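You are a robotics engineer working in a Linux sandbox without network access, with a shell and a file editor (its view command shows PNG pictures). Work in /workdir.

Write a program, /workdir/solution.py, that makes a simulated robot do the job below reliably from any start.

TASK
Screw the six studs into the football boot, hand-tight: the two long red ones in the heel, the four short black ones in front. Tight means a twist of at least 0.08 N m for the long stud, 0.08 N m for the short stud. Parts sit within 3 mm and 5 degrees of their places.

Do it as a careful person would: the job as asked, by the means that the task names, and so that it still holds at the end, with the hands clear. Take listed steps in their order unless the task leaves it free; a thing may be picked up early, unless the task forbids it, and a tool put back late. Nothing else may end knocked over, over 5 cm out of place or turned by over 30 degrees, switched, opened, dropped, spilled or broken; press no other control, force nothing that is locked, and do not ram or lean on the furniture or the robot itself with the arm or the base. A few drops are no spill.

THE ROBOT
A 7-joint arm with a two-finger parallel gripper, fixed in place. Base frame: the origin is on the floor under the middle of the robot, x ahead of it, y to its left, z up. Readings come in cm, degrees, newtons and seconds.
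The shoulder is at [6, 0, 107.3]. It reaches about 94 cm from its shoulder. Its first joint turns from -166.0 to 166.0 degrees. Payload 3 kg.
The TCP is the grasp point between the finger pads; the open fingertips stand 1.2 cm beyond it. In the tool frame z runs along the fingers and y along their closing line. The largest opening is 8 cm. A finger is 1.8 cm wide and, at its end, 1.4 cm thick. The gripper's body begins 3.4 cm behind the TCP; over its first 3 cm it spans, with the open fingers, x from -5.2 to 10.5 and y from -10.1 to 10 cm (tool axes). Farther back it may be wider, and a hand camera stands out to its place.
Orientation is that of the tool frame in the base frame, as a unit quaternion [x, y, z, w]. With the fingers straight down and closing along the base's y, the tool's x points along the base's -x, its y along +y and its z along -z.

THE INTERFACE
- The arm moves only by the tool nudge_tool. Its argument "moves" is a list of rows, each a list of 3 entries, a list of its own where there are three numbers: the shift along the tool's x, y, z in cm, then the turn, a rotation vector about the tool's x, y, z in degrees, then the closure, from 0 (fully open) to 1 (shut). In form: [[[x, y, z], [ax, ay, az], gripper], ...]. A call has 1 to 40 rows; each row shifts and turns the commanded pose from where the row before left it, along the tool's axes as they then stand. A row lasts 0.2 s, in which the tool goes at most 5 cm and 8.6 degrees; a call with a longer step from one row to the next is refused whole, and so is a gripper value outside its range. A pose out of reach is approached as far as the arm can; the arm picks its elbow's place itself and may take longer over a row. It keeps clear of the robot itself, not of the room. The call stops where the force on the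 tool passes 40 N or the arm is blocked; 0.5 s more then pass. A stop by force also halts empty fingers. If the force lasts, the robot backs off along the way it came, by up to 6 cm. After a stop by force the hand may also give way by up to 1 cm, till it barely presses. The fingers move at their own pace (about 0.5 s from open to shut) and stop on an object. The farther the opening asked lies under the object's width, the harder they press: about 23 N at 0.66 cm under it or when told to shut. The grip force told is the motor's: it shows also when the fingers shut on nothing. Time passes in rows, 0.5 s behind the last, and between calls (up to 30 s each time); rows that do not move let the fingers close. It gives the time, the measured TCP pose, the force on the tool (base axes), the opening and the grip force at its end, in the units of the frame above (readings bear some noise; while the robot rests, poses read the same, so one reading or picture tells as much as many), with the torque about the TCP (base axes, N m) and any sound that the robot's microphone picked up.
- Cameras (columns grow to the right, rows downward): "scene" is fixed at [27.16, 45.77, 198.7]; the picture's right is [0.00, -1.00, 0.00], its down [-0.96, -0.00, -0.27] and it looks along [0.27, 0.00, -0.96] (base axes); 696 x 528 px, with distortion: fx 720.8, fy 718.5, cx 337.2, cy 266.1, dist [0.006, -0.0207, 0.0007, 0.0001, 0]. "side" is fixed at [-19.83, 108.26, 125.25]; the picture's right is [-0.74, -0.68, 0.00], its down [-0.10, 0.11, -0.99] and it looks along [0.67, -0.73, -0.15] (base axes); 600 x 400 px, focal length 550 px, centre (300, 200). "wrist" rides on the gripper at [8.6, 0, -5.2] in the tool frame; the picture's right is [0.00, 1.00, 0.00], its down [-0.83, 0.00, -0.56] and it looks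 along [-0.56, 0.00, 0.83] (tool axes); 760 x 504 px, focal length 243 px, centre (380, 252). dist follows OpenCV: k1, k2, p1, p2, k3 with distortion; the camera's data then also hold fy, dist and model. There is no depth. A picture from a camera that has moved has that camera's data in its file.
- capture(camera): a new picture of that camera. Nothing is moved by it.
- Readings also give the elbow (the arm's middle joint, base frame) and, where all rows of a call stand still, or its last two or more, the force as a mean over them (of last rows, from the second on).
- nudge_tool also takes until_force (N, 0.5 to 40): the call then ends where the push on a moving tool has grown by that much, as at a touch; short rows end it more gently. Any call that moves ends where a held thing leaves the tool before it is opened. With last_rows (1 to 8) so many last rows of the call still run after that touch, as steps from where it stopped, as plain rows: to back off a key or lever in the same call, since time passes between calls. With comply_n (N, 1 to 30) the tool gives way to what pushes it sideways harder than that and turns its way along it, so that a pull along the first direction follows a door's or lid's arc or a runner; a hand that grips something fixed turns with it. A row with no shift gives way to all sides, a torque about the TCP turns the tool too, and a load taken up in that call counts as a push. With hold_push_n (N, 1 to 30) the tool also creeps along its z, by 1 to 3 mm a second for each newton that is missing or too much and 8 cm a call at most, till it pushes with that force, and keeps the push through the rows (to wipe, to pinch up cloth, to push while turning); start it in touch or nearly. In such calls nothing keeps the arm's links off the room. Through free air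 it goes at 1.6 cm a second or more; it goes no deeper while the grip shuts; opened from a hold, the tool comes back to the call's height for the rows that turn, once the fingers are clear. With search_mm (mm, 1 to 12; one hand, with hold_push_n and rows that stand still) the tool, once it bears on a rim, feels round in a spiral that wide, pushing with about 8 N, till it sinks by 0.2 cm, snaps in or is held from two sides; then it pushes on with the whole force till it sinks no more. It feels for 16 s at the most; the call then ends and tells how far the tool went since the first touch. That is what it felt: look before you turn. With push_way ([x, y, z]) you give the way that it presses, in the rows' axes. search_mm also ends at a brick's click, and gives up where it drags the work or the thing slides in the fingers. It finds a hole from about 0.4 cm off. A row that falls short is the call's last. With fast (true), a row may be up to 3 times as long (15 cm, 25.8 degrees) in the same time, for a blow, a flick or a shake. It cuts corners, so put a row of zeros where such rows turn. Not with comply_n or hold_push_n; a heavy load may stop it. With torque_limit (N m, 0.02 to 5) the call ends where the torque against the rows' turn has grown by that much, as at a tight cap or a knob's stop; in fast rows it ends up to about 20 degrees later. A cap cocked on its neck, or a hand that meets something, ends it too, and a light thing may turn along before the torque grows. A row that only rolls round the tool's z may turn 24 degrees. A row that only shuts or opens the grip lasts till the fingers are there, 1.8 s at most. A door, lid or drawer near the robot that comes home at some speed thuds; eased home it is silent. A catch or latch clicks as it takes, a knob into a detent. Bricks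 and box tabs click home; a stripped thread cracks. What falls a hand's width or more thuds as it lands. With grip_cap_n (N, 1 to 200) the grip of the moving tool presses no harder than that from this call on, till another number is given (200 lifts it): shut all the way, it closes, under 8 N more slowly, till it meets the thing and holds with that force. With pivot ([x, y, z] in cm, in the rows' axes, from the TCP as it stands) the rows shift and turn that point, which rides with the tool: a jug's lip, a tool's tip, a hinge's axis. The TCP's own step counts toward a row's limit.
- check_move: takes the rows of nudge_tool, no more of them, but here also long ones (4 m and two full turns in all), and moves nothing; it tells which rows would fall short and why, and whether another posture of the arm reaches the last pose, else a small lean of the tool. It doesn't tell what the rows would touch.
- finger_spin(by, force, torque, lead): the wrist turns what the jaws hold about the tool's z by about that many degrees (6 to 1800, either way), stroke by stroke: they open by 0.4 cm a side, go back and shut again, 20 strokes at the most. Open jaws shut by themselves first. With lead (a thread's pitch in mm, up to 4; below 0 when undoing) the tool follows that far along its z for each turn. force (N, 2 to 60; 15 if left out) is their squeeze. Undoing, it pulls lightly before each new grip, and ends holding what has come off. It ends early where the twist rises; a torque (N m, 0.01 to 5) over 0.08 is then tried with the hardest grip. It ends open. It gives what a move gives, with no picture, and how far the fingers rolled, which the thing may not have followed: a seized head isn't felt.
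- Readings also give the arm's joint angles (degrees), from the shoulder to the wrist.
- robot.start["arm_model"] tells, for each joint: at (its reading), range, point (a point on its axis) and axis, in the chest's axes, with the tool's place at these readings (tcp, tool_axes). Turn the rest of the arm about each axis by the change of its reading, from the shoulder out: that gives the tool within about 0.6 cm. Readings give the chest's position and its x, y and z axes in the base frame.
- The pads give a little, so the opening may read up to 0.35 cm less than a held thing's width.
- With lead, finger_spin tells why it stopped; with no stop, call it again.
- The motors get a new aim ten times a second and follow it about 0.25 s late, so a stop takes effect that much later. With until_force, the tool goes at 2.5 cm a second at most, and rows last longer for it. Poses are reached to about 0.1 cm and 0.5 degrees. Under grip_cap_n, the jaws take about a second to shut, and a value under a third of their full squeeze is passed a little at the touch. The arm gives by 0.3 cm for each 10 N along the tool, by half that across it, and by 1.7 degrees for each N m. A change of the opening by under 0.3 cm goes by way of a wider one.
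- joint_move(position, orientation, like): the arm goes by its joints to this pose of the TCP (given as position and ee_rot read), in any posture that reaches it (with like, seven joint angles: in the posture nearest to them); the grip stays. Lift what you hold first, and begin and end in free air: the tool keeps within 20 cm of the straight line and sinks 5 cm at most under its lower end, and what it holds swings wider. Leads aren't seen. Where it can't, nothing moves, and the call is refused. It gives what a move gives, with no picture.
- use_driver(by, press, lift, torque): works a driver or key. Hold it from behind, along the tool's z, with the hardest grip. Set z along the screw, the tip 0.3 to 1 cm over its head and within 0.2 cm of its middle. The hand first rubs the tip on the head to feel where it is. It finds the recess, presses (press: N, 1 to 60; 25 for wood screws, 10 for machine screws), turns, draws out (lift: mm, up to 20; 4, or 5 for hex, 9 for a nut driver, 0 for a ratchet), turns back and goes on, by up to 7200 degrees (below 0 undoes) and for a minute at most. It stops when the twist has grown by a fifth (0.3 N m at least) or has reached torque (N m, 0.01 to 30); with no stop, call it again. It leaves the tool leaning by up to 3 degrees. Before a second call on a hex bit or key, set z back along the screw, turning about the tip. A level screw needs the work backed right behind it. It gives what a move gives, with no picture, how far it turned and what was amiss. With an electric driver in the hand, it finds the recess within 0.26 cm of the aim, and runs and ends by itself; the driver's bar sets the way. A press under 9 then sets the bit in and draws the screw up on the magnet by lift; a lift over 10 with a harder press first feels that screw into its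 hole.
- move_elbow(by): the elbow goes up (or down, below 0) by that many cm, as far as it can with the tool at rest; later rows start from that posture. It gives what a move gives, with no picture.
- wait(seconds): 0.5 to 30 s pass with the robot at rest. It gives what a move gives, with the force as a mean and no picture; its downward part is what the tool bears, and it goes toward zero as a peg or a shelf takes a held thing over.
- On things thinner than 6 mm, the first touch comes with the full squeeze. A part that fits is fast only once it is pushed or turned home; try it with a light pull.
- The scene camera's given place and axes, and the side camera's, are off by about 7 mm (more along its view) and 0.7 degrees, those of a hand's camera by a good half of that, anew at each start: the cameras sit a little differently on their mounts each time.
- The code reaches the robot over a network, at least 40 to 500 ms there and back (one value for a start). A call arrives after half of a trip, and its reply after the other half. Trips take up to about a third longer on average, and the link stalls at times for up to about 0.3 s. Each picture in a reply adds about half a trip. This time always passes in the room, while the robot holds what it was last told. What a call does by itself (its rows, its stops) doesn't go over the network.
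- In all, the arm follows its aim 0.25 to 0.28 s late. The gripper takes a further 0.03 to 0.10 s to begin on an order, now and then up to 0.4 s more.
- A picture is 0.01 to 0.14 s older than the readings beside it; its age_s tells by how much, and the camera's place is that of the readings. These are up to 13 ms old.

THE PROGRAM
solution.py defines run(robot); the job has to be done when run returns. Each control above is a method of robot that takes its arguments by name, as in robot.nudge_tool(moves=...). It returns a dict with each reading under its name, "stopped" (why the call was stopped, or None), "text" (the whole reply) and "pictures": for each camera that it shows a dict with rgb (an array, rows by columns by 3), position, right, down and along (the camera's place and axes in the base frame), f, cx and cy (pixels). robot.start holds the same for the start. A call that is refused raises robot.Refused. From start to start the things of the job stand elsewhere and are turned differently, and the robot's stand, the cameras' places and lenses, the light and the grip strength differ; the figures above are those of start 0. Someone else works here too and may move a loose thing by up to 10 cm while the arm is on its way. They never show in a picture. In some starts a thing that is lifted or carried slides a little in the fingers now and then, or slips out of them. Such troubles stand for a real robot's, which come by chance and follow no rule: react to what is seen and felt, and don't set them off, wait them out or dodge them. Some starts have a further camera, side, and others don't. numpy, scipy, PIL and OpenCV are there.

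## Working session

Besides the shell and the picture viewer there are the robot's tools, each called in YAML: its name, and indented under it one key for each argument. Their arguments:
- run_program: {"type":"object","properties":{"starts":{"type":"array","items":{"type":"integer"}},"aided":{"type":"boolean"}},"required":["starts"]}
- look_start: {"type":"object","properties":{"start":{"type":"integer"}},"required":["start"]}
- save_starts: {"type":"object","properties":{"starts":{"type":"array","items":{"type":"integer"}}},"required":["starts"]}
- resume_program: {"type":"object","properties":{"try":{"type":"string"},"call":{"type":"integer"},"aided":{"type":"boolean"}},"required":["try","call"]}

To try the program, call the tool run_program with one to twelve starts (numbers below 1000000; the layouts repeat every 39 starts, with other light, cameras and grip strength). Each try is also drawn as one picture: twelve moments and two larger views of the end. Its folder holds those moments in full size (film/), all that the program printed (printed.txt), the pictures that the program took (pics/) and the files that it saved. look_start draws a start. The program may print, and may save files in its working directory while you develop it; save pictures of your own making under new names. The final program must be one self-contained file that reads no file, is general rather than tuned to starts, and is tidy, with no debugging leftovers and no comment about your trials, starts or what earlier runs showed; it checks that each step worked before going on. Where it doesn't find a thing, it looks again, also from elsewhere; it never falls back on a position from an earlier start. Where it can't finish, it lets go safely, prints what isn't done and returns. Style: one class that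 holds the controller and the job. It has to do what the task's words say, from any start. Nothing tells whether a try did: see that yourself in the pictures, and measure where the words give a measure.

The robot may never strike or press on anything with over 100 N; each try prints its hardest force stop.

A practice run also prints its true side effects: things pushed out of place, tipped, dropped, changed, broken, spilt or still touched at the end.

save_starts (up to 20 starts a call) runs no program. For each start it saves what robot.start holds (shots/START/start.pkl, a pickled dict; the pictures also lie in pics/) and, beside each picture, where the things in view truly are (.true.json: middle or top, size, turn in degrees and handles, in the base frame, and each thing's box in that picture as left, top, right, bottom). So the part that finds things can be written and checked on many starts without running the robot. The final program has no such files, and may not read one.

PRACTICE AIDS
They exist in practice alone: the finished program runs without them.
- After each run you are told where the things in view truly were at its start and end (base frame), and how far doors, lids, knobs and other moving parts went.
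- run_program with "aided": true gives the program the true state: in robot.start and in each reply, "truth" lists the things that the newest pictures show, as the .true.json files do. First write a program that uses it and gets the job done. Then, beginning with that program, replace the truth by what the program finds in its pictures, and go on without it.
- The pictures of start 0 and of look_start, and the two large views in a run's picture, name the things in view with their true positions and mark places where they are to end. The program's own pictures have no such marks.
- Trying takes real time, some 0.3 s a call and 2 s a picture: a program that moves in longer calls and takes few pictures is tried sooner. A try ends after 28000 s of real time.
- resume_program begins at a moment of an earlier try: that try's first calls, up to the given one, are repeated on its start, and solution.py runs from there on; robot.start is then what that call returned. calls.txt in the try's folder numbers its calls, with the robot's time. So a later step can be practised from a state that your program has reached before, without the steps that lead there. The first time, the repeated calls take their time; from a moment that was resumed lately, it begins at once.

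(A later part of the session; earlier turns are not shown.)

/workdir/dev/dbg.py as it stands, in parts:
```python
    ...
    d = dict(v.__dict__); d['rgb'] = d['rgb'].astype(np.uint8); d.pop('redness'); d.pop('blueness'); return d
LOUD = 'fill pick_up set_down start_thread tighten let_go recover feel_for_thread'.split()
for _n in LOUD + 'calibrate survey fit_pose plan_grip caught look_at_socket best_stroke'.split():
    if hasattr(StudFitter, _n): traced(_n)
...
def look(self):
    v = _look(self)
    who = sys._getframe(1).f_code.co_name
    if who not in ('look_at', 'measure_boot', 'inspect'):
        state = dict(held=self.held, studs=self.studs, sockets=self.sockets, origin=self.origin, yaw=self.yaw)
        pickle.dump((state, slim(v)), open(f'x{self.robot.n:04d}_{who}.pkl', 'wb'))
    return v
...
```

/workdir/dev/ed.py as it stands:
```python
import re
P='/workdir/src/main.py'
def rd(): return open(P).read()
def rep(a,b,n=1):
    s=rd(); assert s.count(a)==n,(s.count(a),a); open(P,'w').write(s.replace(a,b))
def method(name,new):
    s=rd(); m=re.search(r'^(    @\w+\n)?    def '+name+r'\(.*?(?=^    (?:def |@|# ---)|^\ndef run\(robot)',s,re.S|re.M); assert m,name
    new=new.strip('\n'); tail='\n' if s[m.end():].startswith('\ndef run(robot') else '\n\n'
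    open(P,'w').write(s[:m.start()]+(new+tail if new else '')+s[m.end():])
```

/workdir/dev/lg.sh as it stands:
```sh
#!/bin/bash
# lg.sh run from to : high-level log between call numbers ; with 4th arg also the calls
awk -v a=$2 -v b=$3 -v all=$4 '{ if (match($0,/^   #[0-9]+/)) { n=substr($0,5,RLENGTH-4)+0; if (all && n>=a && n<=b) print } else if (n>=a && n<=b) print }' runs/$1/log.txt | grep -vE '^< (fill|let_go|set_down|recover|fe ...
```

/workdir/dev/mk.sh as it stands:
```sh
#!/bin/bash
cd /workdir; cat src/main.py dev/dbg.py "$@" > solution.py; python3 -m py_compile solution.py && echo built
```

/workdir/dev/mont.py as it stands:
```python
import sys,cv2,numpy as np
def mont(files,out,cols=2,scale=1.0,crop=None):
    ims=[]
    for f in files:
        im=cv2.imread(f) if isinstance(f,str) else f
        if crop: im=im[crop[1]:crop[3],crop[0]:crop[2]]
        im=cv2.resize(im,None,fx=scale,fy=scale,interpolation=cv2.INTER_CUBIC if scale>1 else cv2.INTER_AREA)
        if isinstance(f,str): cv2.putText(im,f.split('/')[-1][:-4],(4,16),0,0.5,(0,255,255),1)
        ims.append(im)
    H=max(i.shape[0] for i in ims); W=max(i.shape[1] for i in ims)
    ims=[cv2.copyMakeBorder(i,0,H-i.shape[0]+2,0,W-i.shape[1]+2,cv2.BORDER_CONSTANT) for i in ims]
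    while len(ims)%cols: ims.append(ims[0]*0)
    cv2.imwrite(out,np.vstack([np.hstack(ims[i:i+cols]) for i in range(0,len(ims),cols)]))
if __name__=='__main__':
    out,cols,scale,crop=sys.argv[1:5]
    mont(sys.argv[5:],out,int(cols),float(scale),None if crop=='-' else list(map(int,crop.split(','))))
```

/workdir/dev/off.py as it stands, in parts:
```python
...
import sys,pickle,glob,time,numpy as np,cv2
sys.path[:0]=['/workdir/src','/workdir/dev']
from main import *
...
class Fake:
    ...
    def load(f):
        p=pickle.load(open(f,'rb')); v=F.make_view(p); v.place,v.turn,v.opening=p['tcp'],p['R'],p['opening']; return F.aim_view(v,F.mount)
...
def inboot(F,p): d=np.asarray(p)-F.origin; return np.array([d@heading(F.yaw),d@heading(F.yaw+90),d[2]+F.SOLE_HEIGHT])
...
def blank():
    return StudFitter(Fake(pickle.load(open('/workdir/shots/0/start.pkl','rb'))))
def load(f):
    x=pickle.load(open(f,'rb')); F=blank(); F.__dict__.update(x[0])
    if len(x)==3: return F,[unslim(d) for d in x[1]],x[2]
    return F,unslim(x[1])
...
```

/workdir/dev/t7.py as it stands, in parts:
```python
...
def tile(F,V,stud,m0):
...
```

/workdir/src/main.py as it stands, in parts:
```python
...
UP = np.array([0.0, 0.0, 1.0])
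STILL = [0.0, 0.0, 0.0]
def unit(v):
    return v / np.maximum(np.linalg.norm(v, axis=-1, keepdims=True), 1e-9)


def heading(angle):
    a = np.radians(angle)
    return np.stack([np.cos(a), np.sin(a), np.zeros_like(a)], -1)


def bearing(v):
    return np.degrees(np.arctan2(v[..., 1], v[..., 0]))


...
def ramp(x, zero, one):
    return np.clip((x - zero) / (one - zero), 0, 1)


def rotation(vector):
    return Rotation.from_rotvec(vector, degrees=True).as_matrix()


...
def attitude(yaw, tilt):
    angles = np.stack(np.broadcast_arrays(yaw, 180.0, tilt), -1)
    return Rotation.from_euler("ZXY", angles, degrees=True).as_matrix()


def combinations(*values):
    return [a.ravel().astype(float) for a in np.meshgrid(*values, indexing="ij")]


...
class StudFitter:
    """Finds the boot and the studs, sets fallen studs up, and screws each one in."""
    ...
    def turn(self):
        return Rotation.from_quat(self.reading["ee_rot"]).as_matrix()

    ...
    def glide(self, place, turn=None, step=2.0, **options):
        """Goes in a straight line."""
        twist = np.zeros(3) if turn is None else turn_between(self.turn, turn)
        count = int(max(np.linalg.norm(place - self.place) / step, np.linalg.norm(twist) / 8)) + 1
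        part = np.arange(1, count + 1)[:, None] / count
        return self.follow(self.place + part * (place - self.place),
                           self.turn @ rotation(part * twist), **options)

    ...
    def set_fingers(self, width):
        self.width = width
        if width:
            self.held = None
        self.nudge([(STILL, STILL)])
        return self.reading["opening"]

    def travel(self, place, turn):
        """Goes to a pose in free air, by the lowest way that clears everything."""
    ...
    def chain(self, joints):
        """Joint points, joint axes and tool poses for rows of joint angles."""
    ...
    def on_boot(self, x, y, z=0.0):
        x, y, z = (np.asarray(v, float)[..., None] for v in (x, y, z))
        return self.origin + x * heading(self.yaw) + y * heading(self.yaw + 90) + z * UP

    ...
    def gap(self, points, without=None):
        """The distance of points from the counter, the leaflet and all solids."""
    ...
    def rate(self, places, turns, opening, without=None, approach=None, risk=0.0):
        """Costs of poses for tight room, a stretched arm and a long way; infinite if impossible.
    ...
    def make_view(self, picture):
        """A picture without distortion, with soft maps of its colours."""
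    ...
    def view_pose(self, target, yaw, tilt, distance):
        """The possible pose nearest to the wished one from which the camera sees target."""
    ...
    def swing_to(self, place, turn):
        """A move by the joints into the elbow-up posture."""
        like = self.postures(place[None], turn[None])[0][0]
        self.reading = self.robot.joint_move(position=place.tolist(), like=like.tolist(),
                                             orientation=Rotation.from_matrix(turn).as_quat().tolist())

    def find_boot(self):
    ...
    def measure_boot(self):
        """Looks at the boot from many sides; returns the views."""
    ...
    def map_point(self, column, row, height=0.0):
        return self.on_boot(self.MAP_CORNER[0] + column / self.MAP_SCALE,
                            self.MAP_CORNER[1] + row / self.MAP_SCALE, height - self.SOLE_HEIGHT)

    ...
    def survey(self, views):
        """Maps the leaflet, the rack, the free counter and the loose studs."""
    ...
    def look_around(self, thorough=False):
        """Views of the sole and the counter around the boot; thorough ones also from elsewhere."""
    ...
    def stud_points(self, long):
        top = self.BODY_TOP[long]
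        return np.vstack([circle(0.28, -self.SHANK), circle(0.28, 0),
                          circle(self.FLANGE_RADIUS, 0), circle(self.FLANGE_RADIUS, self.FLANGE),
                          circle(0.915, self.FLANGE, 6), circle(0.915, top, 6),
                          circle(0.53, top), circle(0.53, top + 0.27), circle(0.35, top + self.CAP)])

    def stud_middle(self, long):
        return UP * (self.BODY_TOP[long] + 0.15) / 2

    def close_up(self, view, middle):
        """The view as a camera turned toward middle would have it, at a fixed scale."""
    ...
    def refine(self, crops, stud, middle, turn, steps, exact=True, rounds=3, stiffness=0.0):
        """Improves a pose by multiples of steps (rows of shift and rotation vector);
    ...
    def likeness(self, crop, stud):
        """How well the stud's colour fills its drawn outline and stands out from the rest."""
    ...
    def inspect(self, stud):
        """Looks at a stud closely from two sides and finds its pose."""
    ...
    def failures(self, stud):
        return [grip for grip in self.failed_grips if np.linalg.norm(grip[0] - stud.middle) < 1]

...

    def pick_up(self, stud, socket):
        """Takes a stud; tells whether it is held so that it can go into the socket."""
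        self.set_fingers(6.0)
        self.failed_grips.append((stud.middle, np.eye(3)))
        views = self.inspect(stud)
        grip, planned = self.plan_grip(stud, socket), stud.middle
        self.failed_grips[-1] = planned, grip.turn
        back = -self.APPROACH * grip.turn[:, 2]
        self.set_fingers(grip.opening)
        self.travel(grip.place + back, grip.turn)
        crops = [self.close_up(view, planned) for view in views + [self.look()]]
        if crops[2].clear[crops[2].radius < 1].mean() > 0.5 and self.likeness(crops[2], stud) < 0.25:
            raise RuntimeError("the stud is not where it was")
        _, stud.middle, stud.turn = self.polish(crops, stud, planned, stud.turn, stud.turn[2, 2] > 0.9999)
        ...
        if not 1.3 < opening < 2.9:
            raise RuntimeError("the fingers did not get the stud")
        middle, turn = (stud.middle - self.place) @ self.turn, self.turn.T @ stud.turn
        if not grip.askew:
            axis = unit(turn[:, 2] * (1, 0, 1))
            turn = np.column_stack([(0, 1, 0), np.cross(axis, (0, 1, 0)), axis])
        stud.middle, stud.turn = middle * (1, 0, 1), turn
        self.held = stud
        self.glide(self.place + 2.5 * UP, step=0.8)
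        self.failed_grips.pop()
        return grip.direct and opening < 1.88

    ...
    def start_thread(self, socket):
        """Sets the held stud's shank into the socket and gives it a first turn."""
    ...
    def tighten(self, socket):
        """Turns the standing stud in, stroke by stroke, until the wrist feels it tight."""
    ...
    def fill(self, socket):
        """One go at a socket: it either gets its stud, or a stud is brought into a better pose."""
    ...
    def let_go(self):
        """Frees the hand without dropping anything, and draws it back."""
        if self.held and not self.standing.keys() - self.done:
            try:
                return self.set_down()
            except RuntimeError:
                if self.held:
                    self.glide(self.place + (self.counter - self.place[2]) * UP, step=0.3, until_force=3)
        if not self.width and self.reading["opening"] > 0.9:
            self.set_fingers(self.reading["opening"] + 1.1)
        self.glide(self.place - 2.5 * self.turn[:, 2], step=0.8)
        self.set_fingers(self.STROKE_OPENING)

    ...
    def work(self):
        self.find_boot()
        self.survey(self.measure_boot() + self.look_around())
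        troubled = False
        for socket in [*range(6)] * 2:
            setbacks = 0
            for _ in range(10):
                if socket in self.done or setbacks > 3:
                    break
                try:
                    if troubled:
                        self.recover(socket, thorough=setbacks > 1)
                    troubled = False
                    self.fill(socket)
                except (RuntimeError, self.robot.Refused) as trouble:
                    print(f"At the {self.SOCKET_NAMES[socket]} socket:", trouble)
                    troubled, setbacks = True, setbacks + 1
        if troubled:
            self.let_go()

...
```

```bash
cd /workdir && cat > tmp/e.py <<'EOF'
import sys; sys.path.insert(0,'/workdir/dev')
from ed import *
method("set_down",'''
    def free_spots(self):
        """Places on the counter with room around them, and how crowded or far each one is."""
        rows, columns = 5 * np.array(np.nonzero(self.free_counter[::5, ::5] > 2.5))
        spots = self.map_point(columns, rows)
        cost = (2 * ramp(self.gap(spots + 9 * UP), 9, 3) + 2 * ramp(self.free_counter[rows, columns], 7, 2.5)
                + 6 * ramp(np.linalg.norm((spots - self.arm.points[0])[:, :2], axis=1), 68, 84)
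                + np.linalg.norm(spots - self.place, axis=1) / 60)
        chosen, clear = [], self.gap(spots + 3 * UP) > 2.9
        while clear.any() and len(chosen) < 14:
            chosen.append(np.where(clear, cost, np.inf).argmin())
            clear &= np.linalg.norm(spots - spots[chosen[-1]], axis=1) > 3.5
        if not chosen:
            raise RuntimeError("there is no free counter")
        return spots[chosen], cost[chosen]

    def plan_set_down(self):
        """The pose that puts the held stud on the counter: propped up if the hand can tilt
        enough for that, else lying, and pointing where the next grip has room."""
        stud, (spots, crowding), tilts = self.held, self.free_spots(), np.arange(-30, 46, 3.0)
        slants = np.degrees(np.arccos((attitude(0, tilts) @ stud.turn[:, 2])[:, 2].clip(-1, 1)))
        outcome = np.minimum(abs(slants - self.PROPPED_TILT) / 2, 6 + abs(slants - 97) / 8) + abs(tilts) / 40
        spot, yaw, choice = combinations(np.arange(len(spots)), np.arange(0, 360, 20), outcome.argsort()[[0, 1, 2, 4, 7]])
        spot, choice = spot.astype(int), choice.astype(int)
        turns = attitude(yaw, tilts[choice])
        points = stud.middle + (stud.points - self.stud_middle(stud.long)) @ stud.turn.T
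        places = spots[spot] - (turns @ stud.middle) * (1, 1, 0)
        places[:, 2] -= (points @ turns[:, 2].T).min(0)
        cost = (crowding[spot] + outcome[choice]
                + self.rate(places + 0.45 * UP, turns, 3.0, approach=np.tile(2 * UP, (len(spot), 1))))
        if not np.isfinite(cost.min()):
            raise RuntimeError("there is no room to set the stud down")
        good = np.flatnonzero(cost < cost.min() + 10)
        pointing, next_grips = bearing(turns[good] @ stud.turn[:, 2]), [np.full(len(good), 10)]
        for next_turns in (attitude(pointing, -22), attitude(pointing + 180, 30)):
            next_grips.append(self.rate(spots[spot[good]] + 2.3 * UP, next_turns, 3.0,
                                        approach=-self.APPROACH * next_turns[:, :, 2]))
        best = good[(cost[good] + np.min(next_grips, 0)).argmin()]
        return places[best], turns[best]

    def set_down(self):
        stud, (place, turn) = self.held, self.plan_set_down()
        self.travel(place + 2 * UP, turn)
        self.glide(place + 1.0 * UP, turn, step=0.3, until_force=3)
        self.glide(place - 0.5 * UP, turn, step=0.08, until_force=2.5)
        stud.middle = self.place + self.turn @ stud.middle
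        self.set_fingers(self.reading["opening"] + 1.2)
        self.studs.insert(0, stud)
        self.glide(self.place - self.APPROACH * turn[:, 2], step=0.8)
''')
rep('''    def pick_up(self, stud, socket):
        """Takes a stud; tells whether it is held so that it can go into the socket."""
        self.set_fingers(6.0)
        self.failed_grips.append((stud.middle, np.eye(3)))
        views = self.inspect(stud)
        grip, planned''','''    def pick_up(self, stud, views, socket):
        """Takes an inspected stud; tells whether it is held so that it can go into the socket."""
        grip, planned''')
rep('''        self.glide(self.place + 2.5 * UP, step=0.8)
        self.failed_grips.pop()
''','''        if self.glide(self.place + 2.5 * UP, step=0.5, until_force=15):
            raise RuntimeError("the stud does not come free")
        self.failed_grips.pop()
''')
method("fill",'''
    def fetch(self, socket):
        """Starts a stud in the socket, or brings one into a better pose for that."""
        studs = [stud for stud in self.studs if stud.long == (socket < 2)]
        if not studs:
            raise RuntimeError("no stud of that kind is in sight")
        stud = min(studs, key=lambda stud: len(self.failures(stud)) - 2 * (stud.middle[2] > self.origin[2]))
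        self.set_fingers(6.0)
        self.failed_grips.append((stud.middle, np.eye(3)))
        views = self.inspect(stud)
        offsets = stud.middle - self.stud_middle(stud.long) - self.sockets
        k = int(np.linalg.norm(offsets, axis=1).argmin())
        if stud.long == (k < 2) and stud.turn[2, 2] > 0.98 and np.all(abs(offsets[k]) < (0.35, 0.35, 0.9)):
            self.standing[k] = Record(height=offsets[k, 2], flat=bearing(stud.turn[:, 0]) + 90)
            self.studs = [other for other in self.studs if other is not stud]
            self.set_fingers(self.STROKE_OPENING)
        elif self.pick_up(stud, views, socket):
            self.start_thread(socket)
        else:
            self.set_down()

    def finish(self, socket):
        """Tightens the socket's stud, and checks that it is down on the sole."""
        self.tighten(socket)
        self.glide(self.place + 2.5 * UP, step=0.8)
        if min(self.standing[socket].height, self.height_seen(socket)) > 0.15:
            raise RuntimeError("the stud binds before it is down on the sole")
        self.done.add(socket)
        print(f"The {self.SOCKET_NAMES[socket]} stud is in and tight.")
''')
method("look_at_socket",'''
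    def height_seen(self, socket):
        """How far the seat of the stud under the hand is seen to stand over the sole."""
        long = socket < 2
        stud = Record(long=long, points=self.stud_points(long))
        middle = self.sockets[socket] + self.stud_middle(long)
        crops = [self.close_up(self.look(), middle)]
        steps = np.array([np.r_[0.04 * UP, STILL], np.r_[STILL, 3 * UP]])
        _, stud.middle, stud.turn = min(
            (self.refine(crops, stud, middle + height * UP, rotation(spin * UP), steps)
             for height, spin in zip(*combinations((0, 0.25, 0.5), (0, 20, 40)))), key=lambda fit: fit[0])
        return stud.middle[2] - middle[2] if self.likeness(crops[0], stud) > 0.3 else np.inf
''')
rep('''        if self.held and not self.standing.keys() - self.done:
''','''        if self.held and not self.glide(self.place + 2 * UP, step=0.3, until_force=8):
''')
method("recover",'''
    def recover(self, thorough):
        """Finds out anew where the studs are that are not yet tight."""
        self.let_go()
        views = self.look_around(thorough)
        self.standing = {k: self.standing[k] for k in self.done}
        self.survey(views)
''')
rep('''                        self.recover(socket, thorough=setbacks > 1)
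                    troubled = False
                    self.fill(socket)
''','''                        self.recover(thorough=setbacks > 1)
                    troubled = False
                    (self.finish if socket in self.standing else self.fetch)(socket)
''')
rep("for _ in range(10):\n                if socket in self.done","for _ in range(14):\n                if socket in self.done")
EOF
python3 tmp/e.py && sed -i "s/'fill pick_up set_down/'fetch finish pick_up set_down/; s/caught look_at_socket best_stroke/caught height_seen best_stroke plan_set_down/" dev/dbg.py && sed -i "s/(fill|let_go|set_down|recover|feel)/(fetch|finish|let_go|set_down|recover|feel)/; s/\^> (fill|feel)|\^! fill/^> (fetch|finish|feel)|^! (fetch|finish)/" dev/lg.sh && grep -n "def show" -A12 dev/dbg.py | head -3; cat > dev/e9.py <<'EOF'

def DEV(F):
    F.find_boot(); F.survey(F.measure_boot() + F.look_around())
EOF
dev/mk.sh dev/e9.py; grep -h "REFUSED" runs/00[89]_start10/*.txt | head; sed -n 1,12p runs/009_start10/log.txt | cut -c1-330
```

```text
25:def show(x):
26-    if isinstance(x, Record):
27-        d = x.__dict__
builtsed: can't read runs/009_start10/log.txt: No such file or directory
```

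run_program:
  starts: [10,17,16,38]

```text
start 10: the program ran to its end; ended at 4 s after 3 calls; force stops 0; side effects: none; picture: runs/014_start10/film.png
truly, at the start (base frame, cm): long stud middle [6.0, 72.3, 92.3], turned -51.0 degrees; long stud middle [18.6, 56.8, 92.3], turned -51.0 degrees; short stud middle [-1.6, 81.1, 91.0], turned 153.0 degrees; short stud middle [9.1, 68.4, 92.0], turned -51.0 degrees; short stud middle [12.3, 64.6, 92.0], turned -51.0 degrees; short stud middle [15.4, 60.7, 92.0], turned -51.0 degrees
truly, at the end (base frame, cm): long stud middle [6.0, 72.3, 92.3], turned -51.0 degrees; long stud middle [18.6, 56.8, 92.3], turned -51.0 degrees; short stud middle [-1.6, 81.1, 91.0], turned 153.0 degrees; short stud middle [9.1, 68.4, 92.0], turned -51.0 degrees; short stud middle [12.3, 64.6, 92.0], turned -51.0 degrees; short stud middle [15.4, 60.7, 92.0], turned -51.0 degrees
ast):
  File "solution.py", line 1318, in run
    DEV(F) if 'DEV' in globals() else F.run()
    ~~~^^^
  File "solution.py", line 1325, in DEV
    F.find_boot(); F.survey(F.measure_boot() + F.look_around())
                            ~~~~~~~~~~~~~~^^
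  File "solution.py", line 498, in measure_boot
    self.travel(place, turn)
    ~~~~~~~~~~~^^^^^^^^^^^^^
  File "solution.py", line 200, in travel
    raise RuntimeError("the arm fell short of its aim")
RuntimeError: the arm fell short of its aim
done [] calls 3 clock 3.6

start 17: the program ran to its end; ended at 29 s after 21 calls; force stops 0; side effects: none; picture: runs/014_start17/film.png
truly, at the start (base frame, cm): long stud middle [6.8, 62.2, 92.3], turned -42.0 degrees; long stud middle [27.5, 41.0, 91.2], turned 159.0 degrees; short stud middle [3.1, 65.6, 92.0], turned -42.0 degrees; short stud middle [10.5, 58.9, 92.0], turned -42.0 degrees; short stud middle [14.2, 55.5, 92.0], turned -42.0 degrees; short stud middle [17.9, 52.1, 92.0], turned -42.0 degrees
truly, at the end (base frame, cm): long stud middle [6.8, 62.2, 92.3], turned -42.0 degrees; long stud middle [27.5, 41.0, 91.2], turned 159.0 degrees; short stud middle [3.1, 65.6, 92.0], turned -42.0 degrees; short stud middle [10.5, 58.9, 92.0], turned -42.0 degrees; short stud middle [14.2, 55.5, 92.0], turned -42.0 degrees; short stud middle [17.9, 52.1, 92.0], turned -42.0 degrees; stud block middle [12.4, 57.2, 90.8], turned -42.0 degrees; leaflet middle [23.5, 87.2, 103.3], turned -45.0 degrees; soap dispenser middle [57.3, 72.9, 96.8], turned -15.0 degrees
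truly, parts that move: soap dispenser pump slides from 0 (shut) to 13 (open) mm: -0 at the start, -0 to -0 on the way, -0 at the end
done [] calls 21 clock 28.5

start 16: the program ran to its end; ended at 36 s after 21 calls; force stops 0; side effects: none; picture: runs/014_start16/film.png
truly, at the start (base frame, cm): long stud middle [14.5, 62.8, 92.3], turned -46.0 degrees; long stud middle [32.0, 44.5, 91.2], turned 130.0 degrees; short stud middle [11.1, 66.4, 92.0], turned -46.0 degrees; short stud middle [18.0, 59.2, 92.0], turned -46.0 degrees; short stud middle [21.5, 55.6, 92.0], turned -46.0 degrees; short stud middle [26.9, 43.9, 90.9], turned 128.0 degrees
truly, at the end (base frame, cm): long stud middle [14.5, 62.8, 92.3], turned -46.0 degrees; long stud middle [32.0, 44.5, 91.2], turned 130.0 degrees; short stud middle [11.1, 66.4, 92.0], turned -46.0 degrees; short stud middle [18.0, 59.2, 92.0], turned -46.0 degrees; short stud middle [21.5, 55.6, 92.0], turned -46.0 degrees; short stud middle [26.9, 43.9, 90.9], turned 128.0 degrees; stud block middle [19.8, 57.4, 90.8], turned -46.0 degrees; leaflet middle [30.0, 91.5, 103.3], turned -47.0 degrees; soap dispenser pump middle [59.9, 76.7, 105.8], slid to -0.0 (shut 0.0, open 1.3); soap dispenser middle [60.9, 76.5, 96.8], turned -15.0 degrees
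truly, parts that move: soap dispenser pump slides from 0 (shut) to 13 (open) mm: -0 at the start, -0 to -0 on the way, -0 at the end
done [] calls 21 clock 35.2

start 38: the program ran to its end; ended at 27 s after 21 calls; force stops 0; side effects: none; picture: runs/014_start38/film.png
truly, at the start (base frame, cm): long stud middle [57.7, -25.5, 92.3], turned -137.0 degrees; long stud middle [42.8, -46.5, 91.2], turned -85.0 degrees; short stud middle [77.9, -22.4, 91.0], turned 34.0 degrees; short stud middle [54.1, -28.9, 92.0], turned -137.0 degrees; short stud middle [50.4, -32.3, 92.0], turned -137.0 degrees; short stud middle [46.8, -35.7, 92.0], turned -137.0 degrees; stud block middle [52.2, -30.6, 90.8], turned -137.0 degrees
truly, at the end (base frame, cm): long stud middle [57.7, -25.5, 92.3], turned -137.0 degrees; long stud middle [42.8, -46.5, 91.2], turned -85.0 degrees; short stud middle [77.9, -22.4, 91.0], turned 34.0 degrees; short stud middle [54.1, -28.9, 92.0], turned -137.0 degrees; short stud middle [50.4, -32.3, 92.0], turned -137.0 degrees; short stud middle [46.8, -35.7, 92.0], turned -137.0 degrees; stud block middle [52.2, -30.6, 90.8], turned -137.0 degrees; leaflet middle [87.4, -34.4, 103.3], turned -129.0 degrees; soap dispenser pump middle [73.2, -70.5, 105.8], slid to -0.0 (shut 0.0, open 1.3); soap dispenser middle [72.9, -71.5, 96.8], turned -105.0 degrees
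truly, parts that move: soap dispenser pump slides from 0 (shut) to 13 (open) mm: -0 at the start, -0 to -0 on the way, -0 at the end
done [] calls 21 clock 26.5
```

```bash
cd /workdir && head -8 runs/014_start10/log.txt | cut -c1-400; cat runs/014_start10/calls.txt | cut -c1-300; grep -h "^< survey" runs/014_start{17,16,38}/log.txt | cut -c1-400
```

```text
   #1 joint_move REFUSED it found no way there; nothing moved
   #2 t1 move_ r0 {'by': 40.0} p[-25.93, 38.62, 130.29] y-180 l0.0 F[0.3, 0.5, 0.1] M-0.01 o7.99 q3 64 q7 107  
   #3 t4 nudge r13  p[-16.44, 47.63, 128.8] y-166 l-0.1 F[1.7, 0.3, -0.7] M0.01 o7.99 q3 52 q7 59  
Traceback (most recent call last):
  File "solution.py", line 496, in measure_boot
    self.swing_to(place, turn)
    ~~~~~~~~~~~~~^^^^^^^^^^^^^
  File "solution.py", line 442, in swing_to
1 1.1 s move_elbow
2 3.6 s nudge_tool
< survey None [<S [18.0, 52.01, 92.4] s0.98>,<S [10.49, 58.64, 92.4] s0.98>,<S [14.18, 55.25, 92.4] s0.98>,<S [3.11, 65.4, 92.4] s0.97>,<L [27.37, 41.01, 90.9] s0.89>,<L [6.8, 62.02, 91.9] s0.86>] rack [[12.33, 57.09, 91.6],-41.81] card 8.6 cpu5.8
< survey None [<S [21.24, 55.56, 92.35] s0.99>,<S [17.83, 59.23, 92.35] s0.99>,<S [10.88, 66.42, 92.35] s0.99>,<L [31.73, 44.55, 90.85] s0.94>,<L [14.43, 62.9, 91.85] s0.84>,<S [26.64, 43.69, 90.85] s0.61>] rack [[19.68, 57.39, 91.55],-45.86] card 10.66 cpu5.0
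< survey None [<L [42.73, -46.32, 90.91] s0.98>,<S [46.65, -35.56, 92.41] s0.93>,<L [57.63, -25.61, 91.91] s0.89>,<S [50.31, -32.15, 92.41] s0.86>,<S [77.7, -22.41, 91.41] s0.84>,<S [53.83, -28.88, 92.41] s0.76>] rack [[52.14, -30.58, 91.61],-136.75] card 7.77 cpu6.3
```

View /workdir/runs/014_start10/film.png

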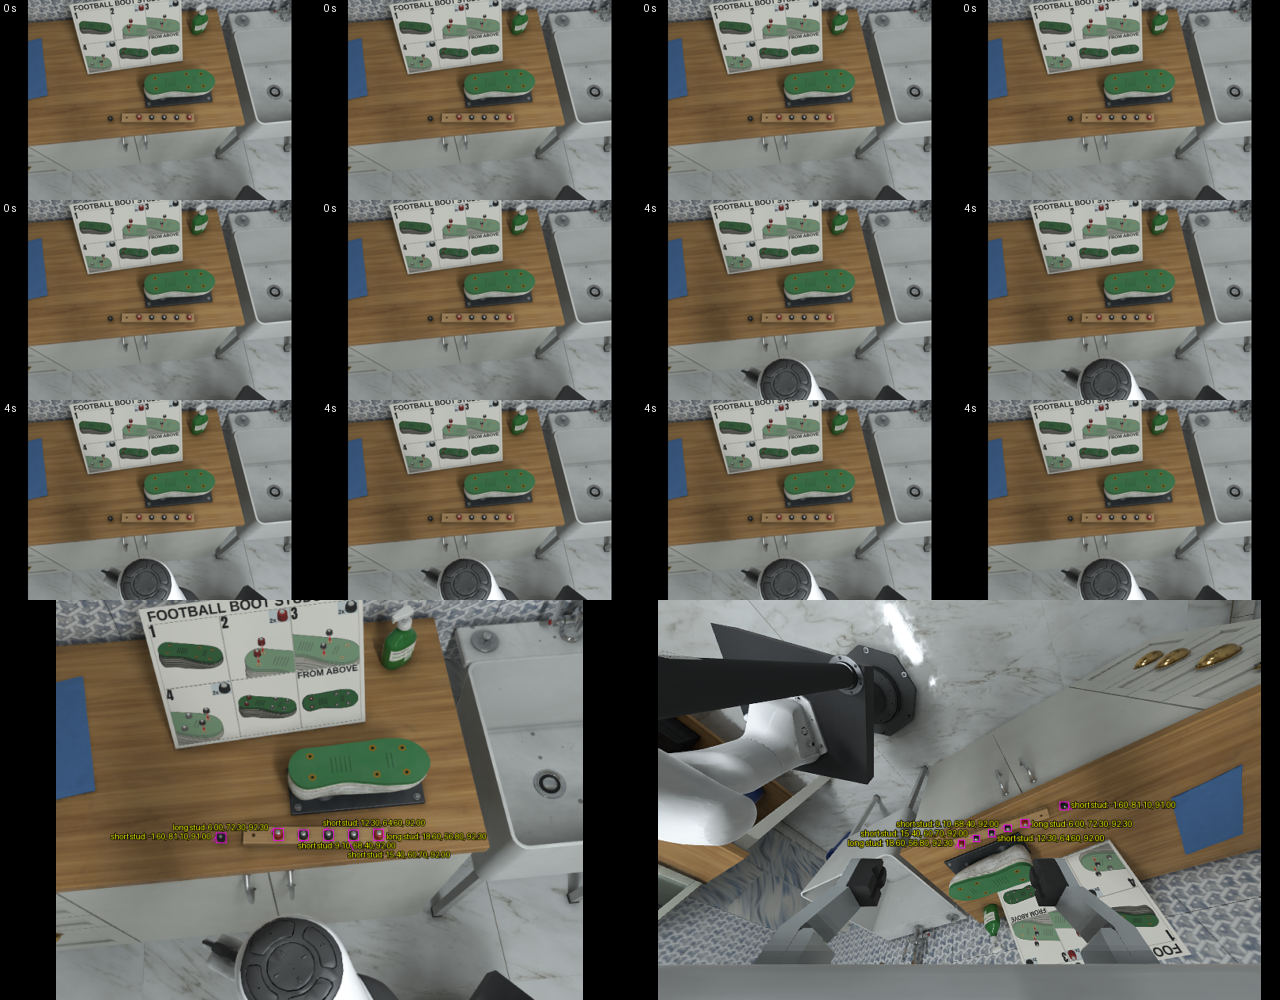

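```bash
cd /workdir/dev && cat > t15.py <<'EOF'
from off import *
import json,collections
B=pickle.load(open('/workdir/tmp/boots_true.pkl','rb')); D=collections.defaultdict(list)
for s in range(39):
    F=blank(); F.origin=np.array(B[s][0]); F.origin[2]=100.78; F.yaw=np.degrees(B[s][1]); seen={}
    for f in glob.glob(f'/workdir/shots/{s}/**/*.true.json',recursive=True):
        t=json.load(open(f)); t=t['things'] if isinstance(t,dict) and 'things' in t else t
        for o in t:
            if 'middle' in o and 'stud' not in o['name']: seen[o['name']]=(inboot(F,o['middle']),o.get('size'))
    for k,v in seen.items(): D[k].append(v)
for k,v in D.items():
    P=np.array([x[0] for x in v]); print(k,len(v),P.min(0).round(),P.max(0).round(),v[0][1])
ims=[]
for s in (10,17,24,16):
    st=pickle.load(open(f'/workdir/shots/{s}/start.pkl','rb')); print(s,st['elbow'],st['chest position'],st['pictures']['scene']['position'],list(st['pictures']))
    ims.append(np.ascontiguousarray(st['pictures']['wrist']['rgb'][...,::-1]))
mont(ims,'/workdir/tmp/a.png',cols=2,scale=0.8)
EOF
python3 t15.py
```

```text
10 [-10.17, -3.58, 135.18] [0.01, -0.0, 107.3] [-19.11  43.95 194.71] ['scene', 'wrist', 'side']
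17 [1.7, 3.23, 139.4] [0.01, -0.0, 107.32] [-12.35  43.88 190.14] ['scene', 'wrist', 'side']
24 [-3.87, -0.83, 138.52] [0.0, 0.0, 107.3] [ 24.86  22.08 189.08] ['scene', 'wrist', 'side']
16 [2.72, 1.13, 139.73] [-0.01, -0.01, 107.3] [ -2.52  39.76 190.3 ] ['scene', 'wrist', 'side']
```

View /workdir/tmp/a.png

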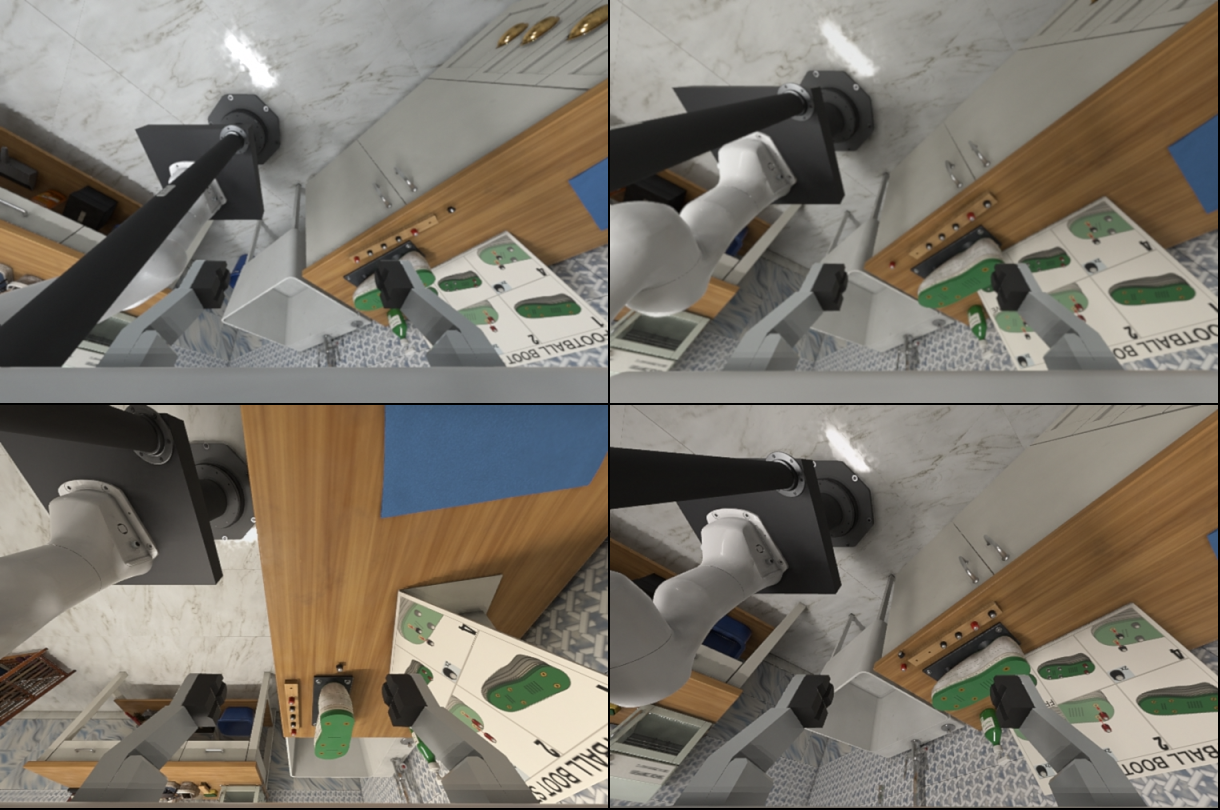

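```bash
cd /workdir/dev && cat > t16.py <<'EOF'
from off import *
import json
px={10:(235,135),17:(185,100),24:(150,30),16:(175,63)}
N=np.zeros((3,3)); b=np.zeros(3)
for s,p in px.items():
    st=pickle.load(open(f'/workdir/shots/{s}/start.pkl','rb')); F=StudFitter(Fake(st)); v=F.make_view(st['pictures']['wrist'])
    r=unit(np.linalg.solve(v.matrix,[p[0]/.8,p[1]/.8,1])); A=np.eye(3)-np.outer(r,r); N+=A; b+=A@v.eye
print('mast foot',np.linalg.solve(N,b).round(1))
for q2,q4,q6 in ((-50,100,130),(-60,105,135),(-45,80,145),(-30,60,150),(-60,90,150),(-70,110,140),(-40,100,120)):
    P,_,p,R=F.chain(np.array([[0,q2,0,q4,0,q6,0.]])); print(q2,q4,q6,'elbow',P[0,3].round(),'wrist',P[0,5].round(),'tcp',p[0].round(),R[0,:,2].round(2))
import glob
f=glob.glob('/workdir/shots/10/**/*.true.json',recursive=True); print(f); print(open(f[0]).read()[:300])
EOF
python3 t16.py
```

```text
mast foot [-17.4  17.   73.9]
-50 100 130 elbow [-13.  -0. 134.] wrist [ 11.  -0. 165.] tcp [ 20.   0. 144.] [ 0.  0. -1.]
-60 105 135 elbow [-17.  -0. 130.] wrist [  4.  -0. 163.] tcp [ 13.   0. 143.] [ 0.  0. -1.]
-45 80 145 elbow [-11.  -0. 135.] wrist [  5.  -0. 172.] tcp [ 14.   0. 151.] [ 0.  0. -1.]
-30 60 150 elbow [ -3.  -0. 139.] wrist [  9.  -0. 176.] tcp [ 18.   0. 155.] [ 0.  0. -1.]
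-60 90 150 elbow [-17.  -0. 130.] wrist [ -5.  -0. 168.] tcp [  4.   0. 147.] [ 0.  0. -1.]
-70 110 140 elbow [-21.  -0. 126.] wrist [ -3.  -0. 161.] tcp [  6.   0. 140.] [ 0.  0. -1.]
-40 100 120 elbow [ -8.  -0. 137.] wrist [ 21.  -0. 163.] tcp [ 30.   0. 142.] [ 0.  0. -1.]
['/workdir/shots/10/pics/000_wrist.true.json', '/workdir/shots/10/pics/000_side.true.json', '/workdir/shots/10/pics/000_scene.true.json']
{"time_s": 0.0, "things": [{"name": "long stud", "centre": [6.0, 72.3, 92.3], "size": [2.0, 2.0, 2.4], "yaw": -51.0, "tilt": 0, "foot_top_z": [91.0, 93.5], "box": [513, 285, 523, 295]}, {"name": "long stud", "centre": [18.6, 56.8, 92.3], "size": [2.0, 2.0, 2.4], "yaw": -51.0, "tilt": 0, "foot_top_z"
```

```bash
cd /workdir && sed -i "s/if 'middle' in o and 'stud' not in o\['name'\]: seen\[o\['name'\]\]=(inboot(F,o\['middle'\])/if 'centre' in o and 'stud' not in o['name']: seen[o['name']]=(inboot(F,o['centre'])/" dev/t15.py && (cd dev; python3 t15.py | head -8); cat > dev/e9.py <<'EOF'

def DEV(F):
    F.find_boot()
    r = F.robot.r
    for d in ([0,0,20],[15,0,0],[-15,0,0],[0,-15,0],[0,15,0],[25,10,0],[12,-25,15],[-10,-30,10]):
        print(d, r.check_move(moves=[[(np.array(d,float)@F.turn).tolist(),[0,0,0],0]])['text'][:330].replace('\n',' '))
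    sh = F.arm.points[0]
    for az, rad, h in ((130,14,144),(150,14,144),(100,14,144),(150,25,142),(150,35,138),(110,40,138),(110,55,135)):
        p = sh*(1,1,0) + rad*heading(az) + h*UP
        try:
            F.swing_to(p, F.turn); print('ok', az, rad, F.reading['joint angles'], F.reading['elbow']); break
        except F.robot.Refused: print('no', az, rad)
    F.survey(F.measure_boot() + F.look_around())
EOF
dev/mk.sh dev/e9.py
```

```text
leaflet 1 [-7. 22. 13.] [-7. 22. 13.] [42.0, 19.3, 26.5]
blue cleaning cloth 1 [-55.  18.   0.] [-55.  18.   0.] None
10 [-10.17, -3.58, 135.18] [0.01, -0.0, 107.3] [-19.11  43.95 194.71] ['scene', 'wrist', 'side']
17 [1.7, 3.23, 139.4] [0.01, -0.0, 107.32] [-12.35  43.88 190.14] ['scene', 'wrist', 'side']
24 [-3.87, -0.83, 138.52] [0.0, 0.0, 107.3] [ 24.86  22.08 189.08] ['scene', 'wrist', 'side']
16 [2.72, 1.13, 139.73] [-0.01, -0.01, 107.3] [ -2.52  39.76 190.3 ] ['scene', 'wrist', 'side']
built
```

run_program:
  starts: [10]

```text
start 10: the program ran to its end; ended at 5 s after 18 calls; force stops 0; side effects: none; picture: runs/015_start10/film.png
truly, at the start (base frame, cm): long stud middle [6.0, 72.3, 92.3], turned -51.0 degrees; long stud middle [18.6, 56.8, 92.3], turned -51.0 degrees; short stud middle [-1.6, 81.1, 91.0], turned 153.0 degrees; short stud middle [9.1, 68.4, 92.0], turned -51.0 degrees; short stud middle [12.3, 64.6, 92.0], turned -51.0 degrees; short stud middle [15.4, 60.7, 92.0], turned -51.0 degrees
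truly, at the end (base frame, cm): long stud middle [6.0, 72.3, 92.3], turned -51.0 degrees; long stud middle [18.6, 56.8, 92.3], turned -51.0 degrees; short stud middle [-1.6, 81.1, 91.0], turned 153.0 degrees; short stud middle [9.1, 68.4, 92.0], turned -51.0 degrees; short stud middle [12.3, 64.6, 92.0], turned -51.0 degrees; short stud middle [15.4, 60.7, 92.0], turned -51.0 degrees

Traceback (most recent call last):
  File "solution.py", line 1318, in run
    DEV(F) if 'DEV' in globals() else F.run()
    ~~~^^^
  File "solution.py", line 1335, in DEV
    F.survey(F.measure_boot() + F.look_around())
             ~~~~~~~~~~~~~~^^
  File "solution.py", line 498, in measure_boot
    self.travel(place, turn)
    ~~~~~~~~~~~^^^^^^^^^^^^^
  File "solution.py", line 200, in travel
    raise RuntimeError("the arm fell short of its aim")
RuntimeError: the arm fell short of its aim
done [] calls 10 clock 5.1
```

```bash
cd /workdir && head -32 runs/015_start10/log.txt | cut -c1-360
```

```text
[0, 0, 20] would fall short: row 1 (row 1: the arm would meet the robot's body; short by 10.4 cm and 0.0 degrees; no clear posture reaches the last pose from here)
[15, 0, 0] would fall short: row 1 (row 1: the arm would meet the robot's body; short by 8.0 cm and 0.0 degrees; no clear posture reaches the last pose from here; it does with the tool turned by [-11.0, -11.0, 0.0] degrees about the base axes)
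[-15, 0, 0] every row is in reach
[0, -15, 0] would fall short: row 1 (row 1: the arm would meet the robot's body; short by 4.2 cm and 0.0 degrees; no clear posture reaches the last pose from here; it does with the tool turned by [-15.0, 0.0, 0.0] degrees about the base axes)
[0, 15, 0] would fall short: row 1 (row 1: the arm would meet the robot's body; short by 5.6 cm and 0.0 degrees; no clear posture reaches the last pose from here; it does with the tool turned by [0.0, 30.0, 0.0] degrees about the base axes)
[25, 10, 0] would fall short: row 1 (row 1: the arm would meet the robot's body; short by 12.3 cm and 0.0 degrees; another posture of the arm reaches the last pose)
[12, -25, 15] would fall short: row 1 (row 1: the arm would meet the robot's body; short by 28.2 cm and 0.0 degrees; no clear posture reaches the last pose from here)
[-10, -30, 10] every row is in reach
   #1 joint_move REFUSED it found no way there; nothing moved
no 130 14
   #2 joint_move REFUSED it found no way there; nothing moved
no 150 14
   #3 joint_move REFUSED it found no way there; nothing moved
no 100 14
   #4 joint_move REFUSED it found no way there; nothing moved
no 150 25
   #5 joint_move REFUSED it found no way there; nothing moved
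no 150 35
   #6 joint_move REFUSED it found no way there; nothing moved
no 110 40
   #7 joint_move REFUSED it found no way there; nothing moved
no 110 55
   #8 joint_move REFUSED it found no way there; nothing moved
   #9 t2 move_ r0 {'by': 40.0} p[-25.92, 38.61, 130.29] y-180 l0.0 F[0.5, 0.3, 0.2] M-0.01 o7.99 q3 64 q7 107  
   #10 t5 nudge r13  p[-16.48, 47.6, 128.85] y-166 l-0.2 F[1.5, 0.0, -0.5] M0.02 o7.99 q3 52 q7 59  
Traceback (most recent call last):
  File "solution.py", line 496, in measure_boot
    self.swing_to(place, turn)
    ~~~~~~~~~~~~~^^^^^^^^^^^^^
  File "solution.py", line 442, in swing_to
    self.reading = self.robot.joint_move(position=place.tolist(), like=like.tolist(),
                   ~~~~~~~~~~~~~~~~~~~~~^^^^^^^^^^^^^^^^^^^^^^^^^^^^^^^^^^^^^^^^^^^^^
```

```bash
cd /workdir && cat > dev/e9.py <<'EOF'

def DEV(F):
    F.find_boot()
    sh = F.arm.points[0]
    place, turn = F.view_pose(F.on_boot(9, -3), F.yaw - 90, 0, 35)
    for az, rad, h in ((165,42,138),(180,26,143),(190,10,146),(30,12,146),(30,30,140)):
        p = sh*(1,1,0) + rad*heading(az) + h*UP
        F.glide(p, attitude(-100, 0), step=3.5); print('at', az, rad, p.round(), F.reading['joint angles'], F.reading['elbow'])
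        try:
            F.swing_to(place, turn); print('ok', F.reading['joint angles'], F.reading['elbow']); break
        except F.robot.Refused: pass
    F.survey(F.measure_boot() + F.look_around())
EOF
dev/mk.sh dev/e9.py
```

```text
built
```

run_program:
  starts: [10]

```text
start 10: the program ran to its end; ended at 33 s after 25 calls; force stops 0; side effects: none; picture: runs/016_start10/film.png
truly, at the start (base frame, cm): long stud middle [6.0, 72.3, 92.3], turned -51.0 degrees; long stud middle [18.6, 56.8, 92.3], turned -51.0 degrees; short stud middle [-1.6, 81.1, 91.0], turned 153.0 degrees; short stud middle [9.1, 68.4, 92.0], turned -51.0 degrees; short stud middle [12.3, 64.6, 92.0], turned -51.0 degrees; short stud middle [15.4, 60.7, 92.0], turned -51.0 degrees
truly, at the end (base frame, cm): long stud middle [6.0, 72.3, 92.3], turned -51.0 degrees; long stud middle [18.6, 56.8, 92.3], turned -51.0 degrees; short stud middle [-1.6, 81.1, 91.0], turned 153.0 degrees; short stud middle [9.1, 68.4, 92.0], turned -51.0 degrees; short stud middle [12.3, 64.6, 92.0], turned -51.0 degrees; short stud middle [15.4, 60.7, 92.0], turned -51.0 degrees; stud block middle [10.7, 66.5, 90.8], turned -51.0 degrees; leaflet middle [29.4, 96.2, 103.3], turned -41.0 degrees; soap dispenser middle [57.3, 80.0, 96.8], turned -15.0 degrees
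truly, parts that move: soap dispenser pump slides from 0 (shut) to 13 (open) mm: -0 at the start, -0 to -0 on the way, -0 at the end
done [] calls 25 clock 32.9
```

```bash
cd /workdir && head -22 runs/016_start10/log.txt | cut -c1-260
```

```text
   #1 t4 nudge r11  p[-34.44, 10.86, 137.77] y-100 l-0.0 F[1.0, -1.3, -0.5] M0.01 o7.99 q3 30 q7 27  
at 165 42 [-35.  11. 138.] [33.1, -71.8, 30.1, 82.4, 67.2, 148.8, 26.9] [-19.62, -11.6, 124.41]
   #2 joint_move REFUSED it found no way there; nothing moved
   #3 t6 nudge r6  p[-20.01, -0.12, 143.08] y-100 l0.0 F[-0.5, 0.6, -0.5] M0.0 o7.99 q3 16 q7 12  
at 180 26 [-20.   0. 143.] [46.2, -69.2, 15.7, 85.7, 41.9, 157.5, 11.9] [-14.07, -17.89, 126.06]
   #4 t9 joint r0  p[14.4, 58.23, 124.48] y-135 l0.0 F[-0.3, -0.7, 0.4] M0.03 o7.99 q3 5 q7 37  
ok [77.3, 6.0, 4.8, 85.4, -0.5, 88.7, 36.9] [7.94, 11.24, 137.82]
   #5 t10 joint r0  p[14.43, 58.22, 124.5] y-135 l0.0 F[-0.4, 0.0, -0.7] M0.03 o7.99 q3 5 q7 37  
   #6 t11 nudge r3  p[17.95, 61.72, 117.24] y-135 l0.1 F[0.0, 1.3, 0.9] M0.01 o7.99 q3 4 q7 34  
   #8 t14 nudge r11  p[22.5, 70.36, 112.2] y150 l9.9 F[0.5, -0.3, 0.1] M-0.04 o7.99 q3 -5 q7 101  
   #10 t16 nudge r6  p[17.55, 69.7, 109.67] y-180 l-20.0 F[0.1, -0.7, -0.7] M0.02 o7.99 q3 -7 q7 90  
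   #12 t19 nudge r8  p[25.68, 68.37, 109.31] y-135 l12.2 F[-1.0, 0.2, 0.2] M-0.01 o7.99 q3 5 q7 29  
   #14 t21 nudge r8  p[27.25, 60.04, 109.78] y-90 l-20.0 F[0.2, -0.8, -1.2] M-0.03 o7.99 q3 12 q7 -26  
   #16 t24 nudge r8  p[27.62, 65.23, 112.08] y-45 l9.8 F[0.1, -0.7, -1.0] M0.01 o7.99 q3 11 q7 -58  
< calibrate True [0.05, -0.03, -0.3, -0.06, 0.15, -0.11][18.49, 74.01, 100.8]-44.71 cpu0.1
   #18 t27 nudge r10  p[32.17, 48.26, 108.78] y-115 l12.2 F[-0.6, 0.2, 0.6] M0.0 o7.99 q3 3 q7 -3  
   #20 t29 nudge r6  p[17.54, 59.82, 109.3] y-135 l14.9 F[0.0, -0.4, 0.4] M0.0 o7.99 q3 10 q7 32  
   #22 t31 nudge r6  p[1.34, 75.84, 108.39] y-155 l1.9 F[1.3, 1.5, 0.3] M-0.02 o7.99 q3 6 q7 69  
   #24 t33 nudge r7  p[23.35, 66.01, 113.0] y-134 l10.1 F[-0.1, -0.7, -0.3] M0.01 o7.99 q3 8 q7 30  
< survey None [<S [15.59, 60.56, 92.42] s0.98>,<S [9.19, 68.31, 92.42] s0.98>,<S [-1.34, 80.98, 91.42] s0.97>,<S [12.46, 64.51, 92.42] s0.97>,<L [6.05, 72.25, 91.92] s0.93>,<L [18.72, 56.9, 91.92] s0.69>] rack [[10.89, 66.34, 91.62],-50.71] card 14.68 cpu5.3
```

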